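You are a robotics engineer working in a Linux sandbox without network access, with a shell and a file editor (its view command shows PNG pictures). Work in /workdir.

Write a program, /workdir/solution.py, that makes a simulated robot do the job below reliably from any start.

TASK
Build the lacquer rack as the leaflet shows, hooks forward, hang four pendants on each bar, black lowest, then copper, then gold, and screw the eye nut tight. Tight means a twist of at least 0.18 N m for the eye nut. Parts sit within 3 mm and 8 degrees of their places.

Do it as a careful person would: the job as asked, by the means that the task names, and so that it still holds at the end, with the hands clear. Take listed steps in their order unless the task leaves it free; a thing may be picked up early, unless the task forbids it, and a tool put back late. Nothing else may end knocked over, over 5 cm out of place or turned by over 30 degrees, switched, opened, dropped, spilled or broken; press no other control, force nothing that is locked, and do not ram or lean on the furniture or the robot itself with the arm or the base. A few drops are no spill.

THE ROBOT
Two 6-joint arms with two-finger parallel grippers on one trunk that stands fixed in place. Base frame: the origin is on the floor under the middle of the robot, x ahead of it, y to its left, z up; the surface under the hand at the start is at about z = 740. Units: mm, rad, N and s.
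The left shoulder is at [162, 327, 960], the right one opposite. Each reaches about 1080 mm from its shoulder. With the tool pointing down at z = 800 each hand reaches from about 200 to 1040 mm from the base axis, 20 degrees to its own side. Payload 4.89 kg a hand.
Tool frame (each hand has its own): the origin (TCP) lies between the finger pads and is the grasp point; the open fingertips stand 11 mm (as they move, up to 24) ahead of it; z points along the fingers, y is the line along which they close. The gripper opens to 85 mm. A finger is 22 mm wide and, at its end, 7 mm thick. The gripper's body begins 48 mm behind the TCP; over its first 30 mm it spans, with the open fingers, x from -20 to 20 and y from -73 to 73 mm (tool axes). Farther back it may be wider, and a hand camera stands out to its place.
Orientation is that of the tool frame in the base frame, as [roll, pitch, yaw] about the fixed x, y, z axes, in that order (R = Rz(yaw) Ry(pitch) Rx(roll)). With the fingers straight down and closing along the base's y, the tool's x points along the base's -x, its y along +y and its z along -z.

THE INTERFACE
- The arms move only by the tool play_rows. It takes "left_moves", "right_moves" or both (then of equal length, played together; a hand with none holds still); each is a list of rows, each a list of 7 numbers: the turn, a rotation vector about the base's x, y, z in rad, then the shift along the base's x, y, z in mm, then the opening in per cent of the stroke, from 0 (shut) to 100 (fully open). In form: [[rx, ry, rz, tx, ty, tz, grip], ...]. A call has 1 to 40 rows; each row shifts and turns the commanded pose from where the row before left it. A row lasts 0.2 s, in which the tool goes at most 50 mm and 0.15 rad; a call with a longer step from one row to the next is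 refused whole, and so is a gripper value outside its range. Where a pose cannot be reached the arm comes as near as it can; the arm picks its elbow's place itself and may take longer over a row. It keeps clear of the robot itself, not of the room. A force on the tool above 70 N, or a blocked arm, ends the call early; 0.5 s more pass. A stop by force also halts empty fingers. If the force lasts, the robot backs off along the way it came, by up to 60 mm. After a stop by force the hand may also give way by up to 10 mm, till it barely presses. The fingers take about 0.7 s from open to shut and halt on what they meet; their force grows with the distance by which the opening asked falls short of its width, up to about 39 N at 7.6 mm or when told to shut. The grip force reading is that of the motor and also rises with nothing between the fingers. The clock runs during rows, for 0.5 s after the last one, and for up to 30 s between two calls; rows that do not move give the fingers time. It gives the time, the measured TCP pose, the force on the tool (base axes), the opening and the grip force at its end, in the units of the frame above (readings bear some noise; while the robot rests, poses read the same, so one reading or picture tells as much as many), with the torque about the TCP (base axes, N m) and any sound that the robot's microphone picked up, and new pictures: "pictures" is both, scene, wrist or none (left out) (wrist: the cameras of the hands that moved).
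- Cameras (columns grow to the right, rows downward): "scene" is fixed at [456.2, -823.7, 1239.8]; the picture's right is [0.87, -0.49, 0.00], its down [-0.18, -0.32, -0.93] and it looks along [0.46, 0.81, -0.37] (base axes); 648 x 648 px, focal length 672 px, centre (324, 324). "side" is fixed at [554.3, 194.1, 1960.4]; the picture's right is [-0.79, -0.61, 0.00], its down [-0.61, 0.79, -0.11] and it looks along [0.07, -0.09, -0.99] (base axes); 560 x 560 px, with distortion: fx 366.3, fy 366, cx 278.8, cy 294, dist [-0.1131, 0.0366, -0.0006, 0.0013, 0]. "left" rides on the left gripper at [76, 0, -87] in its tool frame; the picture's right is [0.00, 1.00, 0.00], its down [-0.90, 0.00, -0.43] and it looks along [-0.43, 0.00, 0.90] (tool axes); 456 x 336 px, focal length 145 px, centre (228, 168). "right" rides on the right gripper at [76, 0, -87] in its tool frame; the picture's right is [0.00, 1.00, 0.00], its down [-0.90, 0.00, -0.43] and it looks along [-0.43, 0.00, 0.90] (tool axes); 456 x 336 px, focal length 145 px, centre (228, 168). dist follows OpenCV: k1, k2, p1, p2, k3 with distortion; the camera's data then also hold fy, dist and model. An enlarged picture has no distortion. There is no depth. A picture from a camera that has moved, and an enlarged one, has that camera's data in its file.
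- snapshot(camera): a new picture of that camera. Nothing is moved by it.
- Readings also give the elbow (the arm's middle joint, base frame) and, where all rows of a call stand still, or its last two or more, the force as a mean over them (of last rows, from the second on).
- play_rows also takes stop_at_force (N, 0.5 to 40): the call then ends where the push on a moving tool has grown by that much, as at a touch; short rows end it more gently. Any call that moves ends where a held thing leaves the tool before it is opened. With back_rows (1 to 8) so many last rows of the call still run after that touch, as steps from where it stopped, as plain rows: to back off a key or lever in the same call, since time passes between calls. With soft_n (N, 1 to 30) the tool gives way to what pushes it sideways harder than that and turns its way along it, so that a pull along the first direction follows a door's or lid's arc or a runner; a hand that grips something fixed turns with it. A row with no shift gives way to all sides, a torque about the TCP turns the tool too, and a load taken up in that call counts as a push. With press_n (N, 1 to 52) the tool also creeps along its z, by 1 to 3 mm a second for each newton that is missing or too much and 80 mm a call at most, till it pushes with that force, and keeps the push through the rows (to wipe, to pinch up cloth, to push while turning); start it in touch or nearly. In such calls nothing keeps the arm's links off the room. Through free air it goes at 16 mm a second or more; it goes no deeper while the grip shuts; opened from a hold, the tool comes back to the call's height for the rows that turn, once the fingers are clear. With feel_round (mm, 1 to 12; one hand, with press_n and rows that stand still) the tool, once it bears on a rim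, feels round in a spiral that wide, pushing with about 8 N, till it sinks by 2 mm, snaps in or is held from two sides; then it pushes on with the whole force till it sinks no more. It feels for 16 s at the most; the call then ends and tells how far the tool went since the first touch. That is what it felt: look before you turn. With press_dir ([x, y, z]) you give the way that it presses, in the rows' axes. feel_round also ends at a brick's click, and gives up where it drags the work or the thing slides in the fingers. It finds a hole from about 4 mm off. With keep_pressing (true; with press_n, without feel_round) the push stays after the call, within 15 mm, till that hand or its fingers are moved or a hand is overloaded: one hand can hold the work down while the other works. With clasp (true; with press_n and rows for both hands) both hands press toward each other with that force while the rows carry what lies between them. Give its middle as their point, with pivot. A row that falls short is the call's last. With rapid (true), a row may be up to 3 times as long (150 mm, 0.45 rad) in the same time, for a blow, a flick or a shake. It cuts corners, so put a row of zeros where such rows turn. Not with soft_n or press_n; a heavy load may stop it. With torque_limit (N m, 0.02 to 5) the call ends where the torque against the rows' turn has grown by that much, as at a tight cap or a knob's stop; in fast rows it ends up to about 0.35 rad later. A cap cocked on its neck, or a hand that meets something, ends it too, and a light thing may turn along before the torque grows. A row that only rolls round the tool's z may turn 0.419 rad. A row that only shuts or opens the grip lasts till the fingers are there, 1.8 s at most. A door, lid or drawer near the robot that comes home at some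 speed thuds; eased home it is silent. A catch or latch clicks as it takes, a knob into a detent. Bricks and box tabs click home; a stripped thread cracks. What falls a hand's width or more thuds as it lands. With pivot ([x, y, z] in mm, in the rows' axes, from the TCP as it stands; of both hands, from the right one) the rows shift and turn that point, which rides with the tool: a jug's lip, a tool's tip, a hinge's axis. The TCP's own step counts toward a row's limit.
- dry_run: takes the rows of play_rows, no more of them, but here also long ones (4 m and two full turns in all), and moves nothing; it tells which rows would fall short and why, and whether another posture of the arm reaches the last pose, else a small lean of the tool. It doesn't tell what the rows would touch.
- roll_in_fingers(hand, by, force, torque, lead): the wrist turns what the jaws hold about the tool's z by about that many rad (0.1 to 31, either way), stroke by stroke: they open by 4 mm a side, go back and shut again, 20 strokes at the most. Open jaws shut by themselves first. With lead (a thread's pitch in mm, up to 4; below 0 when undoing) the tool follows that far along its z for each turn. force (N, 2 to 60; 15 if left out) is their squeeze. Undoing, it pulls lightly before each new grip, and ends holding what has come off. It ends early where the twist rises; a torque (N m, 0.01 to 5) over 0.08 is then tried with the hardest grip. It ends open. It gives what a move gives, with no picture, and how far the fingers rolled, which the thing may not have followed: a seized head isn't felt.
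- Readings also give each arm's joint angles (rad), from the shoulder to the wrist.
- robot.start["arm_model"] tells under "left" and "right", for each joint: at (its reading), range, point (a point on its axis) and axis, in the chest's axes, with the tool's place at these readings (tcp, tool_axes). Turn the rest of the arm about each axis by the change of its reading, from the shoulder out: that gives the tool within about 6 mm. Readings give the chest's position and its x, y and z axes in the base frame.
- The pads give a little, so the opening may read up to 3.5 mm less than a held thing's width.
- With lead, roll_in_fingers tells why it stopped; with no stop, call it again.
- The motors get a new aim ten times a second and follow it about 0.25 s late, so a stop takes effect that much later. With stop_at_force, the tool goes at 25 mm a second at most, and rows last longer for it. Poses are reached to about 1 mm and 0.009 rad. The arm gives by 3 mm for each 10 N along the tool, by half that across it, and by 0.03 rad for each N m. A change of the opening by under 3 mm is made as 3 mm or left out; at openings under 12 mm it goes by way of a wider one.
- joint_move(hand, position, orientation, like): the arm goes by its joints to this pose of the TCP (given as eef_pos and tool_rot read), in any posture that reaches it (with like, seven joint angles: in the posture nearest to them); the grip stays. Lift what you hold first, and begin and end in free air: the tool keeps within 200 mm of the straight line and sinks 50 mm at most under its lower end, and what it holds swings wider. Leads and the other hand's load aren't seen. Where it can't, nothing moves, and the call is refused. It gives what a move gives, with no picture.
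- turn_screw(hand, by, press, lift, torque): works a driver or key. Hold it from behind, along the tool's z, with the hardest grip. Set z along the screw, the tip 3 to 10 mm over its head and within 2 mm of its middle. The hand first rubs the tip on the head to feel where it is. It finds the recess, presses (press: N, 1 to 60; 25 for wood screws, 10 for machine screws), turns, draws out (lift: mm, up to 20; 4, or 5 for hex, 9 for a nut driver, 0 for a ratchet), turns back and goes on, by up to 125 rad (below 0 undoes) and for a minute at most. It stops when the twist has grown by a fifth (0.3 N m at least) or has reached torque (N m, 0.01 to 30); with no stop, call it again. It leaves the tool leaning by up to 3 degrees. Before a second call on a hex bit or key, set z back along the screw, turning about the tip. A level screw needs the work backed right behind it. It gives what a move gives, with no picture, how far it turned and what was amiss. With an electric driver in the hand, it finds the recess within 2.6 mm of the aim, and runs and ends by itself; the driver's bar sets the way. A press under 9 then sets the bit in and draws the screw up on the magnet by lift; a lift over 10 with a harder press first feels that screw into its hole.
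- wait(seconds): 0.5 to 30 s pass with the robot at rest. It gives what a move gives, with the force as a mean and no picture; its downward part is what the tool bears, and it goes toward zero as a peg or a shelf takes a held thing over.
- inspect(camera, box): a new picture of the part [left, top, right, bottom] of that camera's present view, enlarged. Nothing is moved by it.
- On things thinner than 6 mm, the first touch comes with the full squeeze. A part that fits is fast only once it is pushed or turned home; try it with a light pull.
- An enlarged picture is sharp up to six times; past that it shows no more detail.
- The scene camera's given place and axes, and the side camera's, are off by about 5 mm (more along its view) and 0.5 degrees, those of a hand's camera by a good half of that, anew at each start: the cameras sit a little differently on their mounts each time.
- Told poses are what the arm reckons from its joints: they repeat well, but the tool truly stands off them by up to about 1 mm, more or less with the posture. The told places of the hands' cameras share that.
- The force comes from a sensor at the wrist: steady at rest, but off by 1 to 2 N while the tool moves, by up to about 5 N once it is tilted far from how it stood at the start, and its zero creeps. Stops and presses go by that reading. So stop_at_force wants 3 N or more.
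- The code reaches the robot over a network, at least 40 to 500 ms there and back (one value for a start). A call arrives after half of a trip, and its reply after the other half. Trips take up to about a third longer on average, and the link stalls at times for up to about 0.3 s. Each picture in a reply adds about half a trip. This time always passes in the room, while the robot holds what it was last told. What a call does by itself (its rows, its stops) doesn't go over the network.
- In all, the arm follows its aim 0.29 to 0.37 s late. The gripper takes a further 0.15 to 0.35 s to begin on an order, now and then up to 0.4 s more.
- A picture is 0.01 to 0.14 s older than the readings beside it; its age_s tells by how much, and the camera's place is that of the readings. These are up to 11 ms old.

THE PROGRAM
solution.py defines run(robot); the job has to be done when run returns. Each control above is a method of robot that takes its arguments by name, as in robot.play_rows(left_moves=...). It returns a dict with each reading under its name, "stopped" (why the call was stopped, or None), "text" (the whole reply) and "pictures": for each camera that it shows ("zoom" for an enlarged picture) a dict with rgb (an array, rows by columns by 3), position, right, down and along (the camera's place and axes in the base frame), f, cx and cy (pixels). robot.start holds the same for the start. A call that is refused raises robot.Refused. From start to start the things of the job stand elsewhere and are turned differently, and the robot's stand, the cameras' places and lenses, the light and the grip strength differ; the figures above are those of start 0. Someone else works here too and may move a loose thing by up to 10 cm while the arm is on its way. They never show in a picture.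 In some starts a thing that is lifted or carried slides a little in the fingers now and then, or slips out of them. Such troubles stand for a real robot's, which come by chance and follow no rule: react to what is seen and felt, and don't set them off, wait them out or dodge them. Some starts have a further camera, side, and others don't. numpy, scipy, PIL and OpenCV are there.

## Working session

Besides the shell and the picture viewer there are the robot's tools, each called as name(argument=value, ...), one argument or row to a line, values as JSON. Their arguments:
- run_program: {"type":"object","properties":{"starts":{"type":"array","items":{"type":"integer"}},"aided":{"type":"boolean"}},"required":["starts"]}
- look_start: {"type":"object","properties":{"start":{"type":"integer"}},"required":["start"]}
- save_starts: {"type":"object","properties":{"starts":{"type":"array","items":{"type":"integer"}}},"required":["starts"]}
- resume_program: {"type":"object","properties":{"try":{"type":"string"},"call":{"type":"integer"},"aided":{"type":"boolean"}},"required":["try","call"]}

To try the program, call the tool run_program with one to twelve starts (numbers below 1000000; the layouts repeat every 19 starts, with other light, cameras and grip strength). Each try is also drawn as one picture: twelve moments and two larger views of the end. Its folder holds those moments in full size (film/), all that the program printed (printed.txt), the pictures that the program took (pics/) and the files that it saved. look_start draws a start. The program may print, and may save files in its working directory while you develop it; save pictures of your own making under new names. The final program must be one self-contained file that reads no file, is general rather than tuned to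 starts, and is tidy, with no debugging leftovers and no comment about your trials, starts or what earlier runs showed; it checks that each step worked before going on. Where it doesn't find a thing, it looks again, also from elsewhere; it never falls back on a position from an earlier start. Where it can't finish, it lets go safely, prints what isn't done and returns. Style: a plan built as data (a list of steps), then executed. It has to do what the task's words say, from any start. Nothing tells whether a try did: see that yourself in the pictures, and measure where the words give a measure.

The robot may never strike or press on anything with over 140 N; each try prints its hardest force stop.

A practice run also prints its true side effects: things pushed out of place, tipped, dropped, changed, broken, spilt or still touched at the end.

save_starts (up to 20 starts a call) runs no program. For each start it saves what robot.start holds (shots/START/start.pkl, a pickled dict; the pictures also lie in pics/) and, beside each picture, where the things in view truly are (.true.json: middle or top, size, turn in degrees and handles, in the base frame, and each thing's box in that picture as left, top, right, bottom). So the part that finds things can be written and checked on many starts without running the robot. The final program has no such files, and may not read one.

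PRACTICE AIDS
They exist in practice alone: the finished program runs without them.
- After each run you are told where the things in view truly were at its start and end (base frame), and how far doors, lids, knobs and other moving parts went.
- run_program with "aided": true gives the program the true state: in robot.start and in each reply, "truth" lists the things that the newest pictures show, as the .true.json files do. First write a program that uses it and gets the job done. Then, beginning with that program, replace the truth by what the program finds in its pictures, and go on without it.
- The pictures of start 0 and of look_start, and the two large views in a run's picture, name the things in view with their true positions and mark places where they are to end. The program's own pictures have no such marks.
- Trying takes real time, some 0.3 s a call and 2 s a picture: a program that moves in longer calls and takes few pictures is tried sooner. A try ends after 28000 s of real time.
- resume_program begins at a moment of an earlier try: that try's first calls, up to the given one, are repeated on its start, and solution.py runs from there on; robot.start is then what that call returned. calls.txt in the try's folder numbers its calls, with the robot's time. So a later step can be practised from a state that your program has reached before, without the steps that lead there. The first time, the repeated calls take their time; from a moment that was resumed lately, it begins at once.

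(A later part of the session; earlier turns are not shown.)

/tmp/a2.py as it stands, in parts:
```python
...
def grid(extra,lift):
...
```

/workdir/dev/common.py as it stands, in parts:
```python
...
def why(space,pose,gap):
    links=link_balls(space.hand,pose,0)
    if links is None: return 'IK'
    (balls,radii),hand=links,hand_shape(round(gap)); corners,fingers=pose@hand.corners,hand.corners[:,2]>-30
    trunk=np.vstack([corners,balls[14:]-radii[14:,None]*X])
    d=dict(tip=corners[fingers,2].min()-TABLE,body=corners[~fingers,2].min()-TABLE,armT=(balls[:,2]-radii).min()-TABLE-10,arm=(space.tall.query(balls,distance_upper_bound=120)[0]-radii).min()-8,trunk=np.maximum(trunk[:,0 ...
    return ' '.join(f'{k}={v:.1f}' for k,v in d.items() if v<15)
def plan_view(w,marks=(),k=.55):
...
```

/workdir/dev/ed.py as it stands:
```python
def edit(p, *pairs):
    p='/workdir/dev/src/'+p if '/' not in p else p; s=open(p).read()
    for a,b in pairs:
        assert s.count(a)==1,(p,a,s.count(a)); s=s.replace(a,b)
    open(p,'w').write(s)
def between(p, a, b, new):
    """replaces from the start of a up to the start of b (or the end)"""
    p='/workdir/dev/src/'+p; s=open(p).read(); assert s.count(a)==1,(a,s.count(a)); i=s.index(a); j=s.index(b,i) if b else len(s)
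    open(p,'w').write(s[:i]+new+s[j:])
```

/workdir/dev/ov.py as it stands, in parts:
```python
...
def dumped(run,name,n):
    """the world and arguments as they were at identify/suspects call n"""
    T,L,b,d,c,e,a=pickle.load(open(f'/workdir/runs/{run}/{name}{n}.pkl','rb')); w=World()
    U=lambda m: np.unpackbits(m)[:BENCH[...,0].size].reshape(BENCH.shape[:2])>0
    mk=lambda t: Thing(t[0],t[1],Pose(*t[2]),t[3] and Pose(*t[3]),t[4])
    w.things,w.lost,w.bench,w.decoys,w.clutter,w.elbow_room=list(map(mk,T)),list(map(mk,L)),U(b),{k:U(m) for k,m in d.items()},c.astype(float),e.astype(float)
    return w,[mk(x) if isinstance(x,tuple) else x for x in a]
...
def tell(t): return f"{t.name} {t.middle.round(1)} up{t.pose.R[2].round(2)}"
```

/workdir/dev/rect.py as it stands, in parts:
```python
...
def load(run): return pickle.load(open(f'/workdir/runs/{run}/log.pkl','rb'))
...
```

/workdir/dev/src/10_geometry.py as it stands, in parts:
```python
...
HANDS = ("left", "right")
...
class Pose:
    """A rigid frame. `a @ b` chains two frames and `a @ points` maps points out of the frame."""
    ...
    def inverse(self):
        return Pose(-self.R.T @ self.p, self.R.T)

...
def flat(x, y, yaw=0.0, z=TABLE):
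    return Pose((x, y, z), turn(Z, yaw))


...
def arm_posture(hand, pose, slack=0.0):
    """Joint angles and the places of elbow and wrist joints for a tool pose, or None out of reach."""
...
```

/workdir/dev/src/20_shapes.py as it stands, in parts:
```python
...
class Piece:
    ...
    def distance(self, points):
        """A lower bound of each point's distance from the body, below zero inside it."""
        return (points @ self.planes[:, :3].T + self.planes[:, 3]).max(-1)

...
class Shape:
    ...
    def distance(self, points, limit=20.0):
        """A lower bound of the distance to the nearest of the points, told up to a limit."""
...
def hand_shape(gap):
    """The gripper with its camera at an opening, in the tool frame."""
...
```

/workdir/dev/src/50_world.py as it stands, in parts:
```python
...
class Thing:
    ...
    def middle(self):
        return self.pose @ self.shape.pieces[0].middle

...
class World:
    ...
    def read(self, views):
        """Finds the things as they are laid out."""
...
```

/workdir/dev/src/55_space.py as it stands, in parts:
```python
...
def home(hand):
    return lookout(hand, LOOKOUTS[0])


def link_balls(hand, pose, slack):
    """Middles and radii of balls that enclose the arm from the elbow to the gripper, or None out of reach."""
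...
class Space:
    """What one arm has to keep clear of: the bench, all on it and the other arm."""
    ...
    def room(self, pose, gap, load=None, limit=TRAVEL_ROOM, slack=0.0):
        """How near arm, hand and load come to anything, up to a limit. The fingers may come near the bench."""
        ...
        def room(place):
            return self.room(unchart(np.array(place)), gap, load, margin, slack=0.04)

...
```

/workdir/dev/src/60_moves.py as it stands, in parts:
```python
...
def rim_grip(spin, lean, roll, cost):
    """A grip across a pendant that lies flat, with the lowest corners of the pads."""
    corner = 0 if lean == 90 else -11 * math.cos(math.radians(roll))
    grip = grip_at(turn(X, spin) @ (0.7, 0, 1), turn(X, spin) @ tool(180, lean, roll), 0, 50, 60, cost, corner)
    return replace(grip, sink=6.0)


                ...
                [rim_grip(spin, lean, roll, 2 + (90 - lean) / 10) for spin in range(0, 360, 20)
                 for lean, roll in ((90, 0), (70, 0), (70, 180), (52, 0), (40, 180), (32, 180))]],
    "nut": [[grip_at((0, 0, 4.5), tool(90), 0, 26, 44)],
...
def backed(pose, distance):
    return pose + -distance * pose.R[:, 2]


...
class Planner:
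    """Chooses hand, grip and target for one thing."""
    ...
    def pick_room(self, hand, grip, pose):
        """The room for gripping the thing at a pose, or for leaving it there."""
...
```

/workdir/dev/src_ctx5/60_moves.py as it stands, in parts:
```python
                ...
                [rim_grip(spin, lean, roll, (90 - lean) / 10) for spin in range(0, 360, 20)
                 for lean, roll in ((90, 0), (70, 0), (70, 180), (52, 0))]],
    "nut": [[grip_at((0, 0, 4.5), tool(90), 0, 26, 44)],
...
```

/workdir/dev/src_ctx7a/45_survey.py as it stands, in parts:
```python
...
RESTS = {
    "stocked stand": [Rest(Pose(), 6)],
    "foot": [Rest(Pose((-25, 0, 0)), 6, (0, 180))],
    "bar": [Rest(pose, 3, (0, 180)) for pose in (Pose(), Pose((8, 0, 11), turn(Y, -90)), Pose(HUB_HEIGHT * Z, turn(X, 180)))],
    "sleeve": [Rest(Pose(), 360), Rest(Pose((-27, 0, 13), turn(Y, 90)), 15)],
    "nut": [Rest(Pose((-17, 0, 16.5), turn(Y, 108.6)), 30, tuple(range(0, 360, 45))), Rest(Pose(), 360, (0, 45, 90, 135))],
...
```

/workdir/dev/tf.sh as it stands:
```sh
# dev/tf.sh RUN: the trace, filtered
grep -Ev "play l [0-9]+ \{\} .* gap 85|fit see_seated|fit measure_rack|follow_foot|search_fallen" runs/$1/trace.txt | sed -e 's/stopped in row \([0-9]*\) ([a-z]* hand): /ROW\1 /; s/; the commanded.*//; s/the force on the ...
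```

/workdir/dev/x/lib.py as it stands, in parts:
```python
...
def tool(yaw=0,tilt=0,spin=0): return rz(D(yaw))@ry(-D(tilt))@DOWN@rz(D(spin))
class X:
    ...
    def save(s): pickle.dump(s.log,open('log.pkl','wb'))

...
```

run_program(
  starts=[0,4,12],
)

```text
start 0: the program ran to its end; ended at 1065 s after 374 calls; force stops 0; side effects: none; picture: runs/028_start0/film.png
truly, at the start (base frame, mm): rack foot middle [852.0, -2.0, 859.0], turned -95.0 degrees; spacer sleeve middle [750.0, 42.0, 767.0], turned -110.0 degrees; hook bar middle [634.0, 40.0, 748.0], turned -61.0 degrees; black fan pendant middle [755.0, 185.0, 770.0], turned -90.0 degrees; black fan pendant middle [791.0, -225.0, 770.0], turned -90.0 degrees; black fan pendant middle [863.0, 185.0, 770.0], turned -90.0 degrees; black fan pendant middle [899.0, -225.0, 770.0], turned -90.0 degrees; spacer sleeve middle [928.0, 324.0, 767.0], turned -149.0 degrees; hook bar middle [962.0, -11.0, 748.0], turned -90.0 degrees; copper fan pendant middle [755.0, -225.0, 770.0], turned -90.0 degrees; copper fan pendant middle [827.0, 185.0, 770.0], turned -90.0 degrees; copper fan pendant middle [863.0, -225.0, 770.0], turned -90.0 degrees; copper fan pendant middle [935.0, 185.0, 770.0], turned -90.0 degrees; spacer sleeve middle [645.0, -109.0, 767.0], turned -8.0 degrees; hook bar middle [1024.0, -20.0, 748.0], turned -90.0 degrees; gold fan pendant middle [791.0, 185.0, 770.0], turned -90.0 degrees
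truly, at the end (base frame, mm): rack foot middle [595.0, -19.0, 859.0], turned -96.0 degrees; spacer sleeve middle [620.0, -22.0, 853.0], turned -114.0 degrees; hook bar middle [609.0, -20.0, 888.0], turned -96.0 degrees; black fan pendant middle [605.0, 17.0, 800.0], turned -95.0 degrees; black fan pendant middle [791.0, -225.0, 770.0], turned -90.0 degrees; black fan pendant middle [863.0, 185.0, 770.0], turned -90.0 degrees; black fan pendant middle [899.0, -225.0, 770.0], turned -90.0 degrees; spacer sleeve middle [621.0, -21.0, 923.0], turned 101.0 degrees; hook bar middle [609.0, -20.0, 958.0], turned -96.0 degrees; copper fan pendant middle [755.0, -225.0, 770.0], turned -90.0 degrees; copper fan pendant middle [827.0, 185.0, 770.0], turned -90.0 degrees; copper fan pendant middle [863.0, -225.0, 770.0], turned -90.0 degrees; copper fan pendant middle [935.0, 185.0, 770.0], turned -90.0 degrees; spacer sleeve middle [620.0, -22.0, 783.0], turned 67.0 degrees; hook bar middle [609.0, -21.0, 818.0], turned -95.0 degrees; gold fan pendant middle [791.0, 185.0, 770.0], turned -90.0 degrees
losebar: INJECTED loss
losesleeve: INJECTED loss
The rack is built.
[374 calls, wall 1380 s, cpu 130 s, 301 MB]

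start 4: the program ran to its end; ended at 1376 s after 502 calls; force stops 0; side effects: none; picture: runs/028_start4/film.png
truly, at the start (base frame, mm): rack foot middle [784.0, 26.0, 859.0], turned -95.0 degrees; spacer sleeve middle [800.0, 311.0, 767.0], turned 162.0 degrees; hook bar middle [587.0, 8.0, 748.0], turned -137.0 degrees; black fan pendant middle [705.0, 235.0, 770.0], turned -90.0 degrees; black fan pendant middle [741.0, -175.0, 770.0], turned -90.0 degrees; black fan pendant middle [813.0, 235.0, 770.0], turned -90.0 degrees; black fan pendant middle [849.0, -175.0, 770.0], turned -90.0 degrees; spacer sleeve middle [677.0, 313.0, 767.0], turned -154.0 degrees; hook bar middle [891.0, 46.0, 748.0], turned 94.0 degrees; copper fan pendant middle [705.0, -175.0, 770.0], turned -90.0 degrees; copper fan pendant middle [777.0, 235.0, 770.0], turned -90.0 degrees; copper fan pendant middle [813.0, -175.0, 770.0], turned -90.0 degrees; copper fan pendant middle [885.0, 235.0, 770.0], turned -90.0 degrees; spacer sleeve middle [838.0, -233.0, 767.0], turned -2.0 degrees; hook bar middle [967.0, 43.0, 748.0], turned -89.0 degrees; gold fan pendant middle [741.0, 235.0, 770.0], turned -90.0 degrees
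truly, at the end (base frame, mm): rack foot middle [545.0, 32.0, 859.0], turned -95.0 degrees; spacer sleeve middle [569.0, 30.0, 853.0], turned 173.0 degrees; hook bar middle [559.0, 31.0, 888.0], turned -95.0 degrees; black fan pendant middle [554.0, 68.0, 800.0], turned -94.0 degrees; black fan pendant middle [741.0, -175.0, 770.0], turned -90.0 degrees; black fan pendant middle [813.0, 235.0, 770.0], turned -90.0 degrees; black fan pendant middle [849.0, -175.0, 770.0], turned -90.0 degrees; spacer sleeve middle [570.0, 29.0, 783.0], turned 67.0 degrees; hook bar middle [559.0, 31.0, 958.0], turned -95.0 degrees; copper fan pendant middle [705.0, -175.0, 770.0], turned -90.0 degrees; copper fan pendant middle [777.0, 235.0, 770.0], turned -90.0 degrees; copper fan pendant middle [813.0, -175.0, 770.0], turned -90.0 degrees; copper fan pendant middle [885.0, 235.0, 770.0], turned -90.0 degrees; spacer sleeve middle [571.0, 30.0, 923.0], turned 173.0 degrees; hook bar middle [559.0, 31.0, 818.0], turned -94.0 degrees; gold fan pendant middle [741.0, 235.0, 770.0], turned -90.0 degrees
losebar: INJECTED loss
losesleeve: INJECTED loss
p3: something is in the way at the black pendant
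black pendant 1: stopped in row 12 (left hand): the held thing left the tool; the commanded pose is now the measured one
The rack is built.
[502 calls, wall 1802 s, cpu 193 s, 304 MB]

start 12: the program ran to its end; ended at 1309 s after 449 calls; force stops 0; side effects: none; picture: runs/028_start12/film.png
truly, at the start (base frame, mm): rack foot middle [724.0, 61.0, 859.0], turned 75.0 degrees; spacer sleeve middle [978.0, 286.0, 767.0], turned 135.0 degrees; hook bar middle [551.0, 4.0, 748.0], turned 84.0 degrees; black fan pendant middle [655.0, 235.0, 770.0], turned -90.0 degrees; black fan pendant middle [691.0, -175.0, 770.0], turned -90.0 degrees; black fan pendant middle [763.0, 235.0, 770.0], turned -90.0 degrees; black fan pendant middle [799.0, -175.0, 770.0], turned -90.0 degrees; spacer sleeve middle [911.0, 206.0, 767.0], turned 69.0 degrees; hook bar middle [849.0, 3.0, 748.0], turned -86.0 degrees; copper fan pendant middle [655.0, -175.0, 770.0], turned -90.0 degrees; copper fan pendant middle [727.0, 235.0, 770.0], turned -90.0 degrees; copper fan pendant middle [763.0, -175.0, 770.0], turned -90.0 degrees; copper fan pendant middle [835.0, 235.0, 770.0], turned -90.0 degrees; spacer sleeve middle [713.0, -234.0, 767.0], turned -177.0 degrees; hook bar middle [922.0, 31.0, 748.0], turned -90.0 degrees; gold fan pendant middle [691.0, 235.0, 770.0], turned -90.0 degrees
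truly, at the end (base frame, mm): rack foot middle [504.0, 22.0, 859.0], turned 75.0 degrees; spacer sleeve middle [480.0, 29.0, 923.0], turned -165.0 degrees; hook bar middle [491.0, 25.0, 888.0], turned 75.0 degrees; black fan pendant middle [489.0, -14.0, 800.0], turned 76.0 degrees; black fan pendant middle [691.0, -175.0, 770.0], turned -90.0 degrees; black fan pendant middle [763.0, 235.0, 770.0], turned -90.0 degrees; black fan pendant middle [799.0, -175.0, 770.0], turned -90.0 degrees; spacer sleeve middle [480.0, 28.0, 853.0], turned 130.0 degrees; hook bar middle [491.0, 25.0, 958.0], turned 75.0 degrees; copper fan pendant middle [655.0, -175.0, 770.0], turned -90.0 degrees; copper fan pendant middle [727.0, 235.0, 770.0], turned -90.0 degrees; copper fan pendant middle [763.0, -175.0, 770.0], turned -90.0 degrees; copper fan pendant middle [835.0, 235.0, 770.0], turned -90.0 degrees; spacer sleeve middle [480.0, 28.0, 783.0], turned -177.0 degrees; hook bar middle [491.0, 25.0, 818.0], turned 76.0 degrees; gold fan pendant middle [691.0, 235.0, 770.0], turned -90.0 degrees
losebar: INJECTED loss
b4: the fingers missed the bar
losesleeve: INJECTED loss
The rack is built.
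[449 calls, wall 1730 s, cpu 186 s, 301 MB]
```

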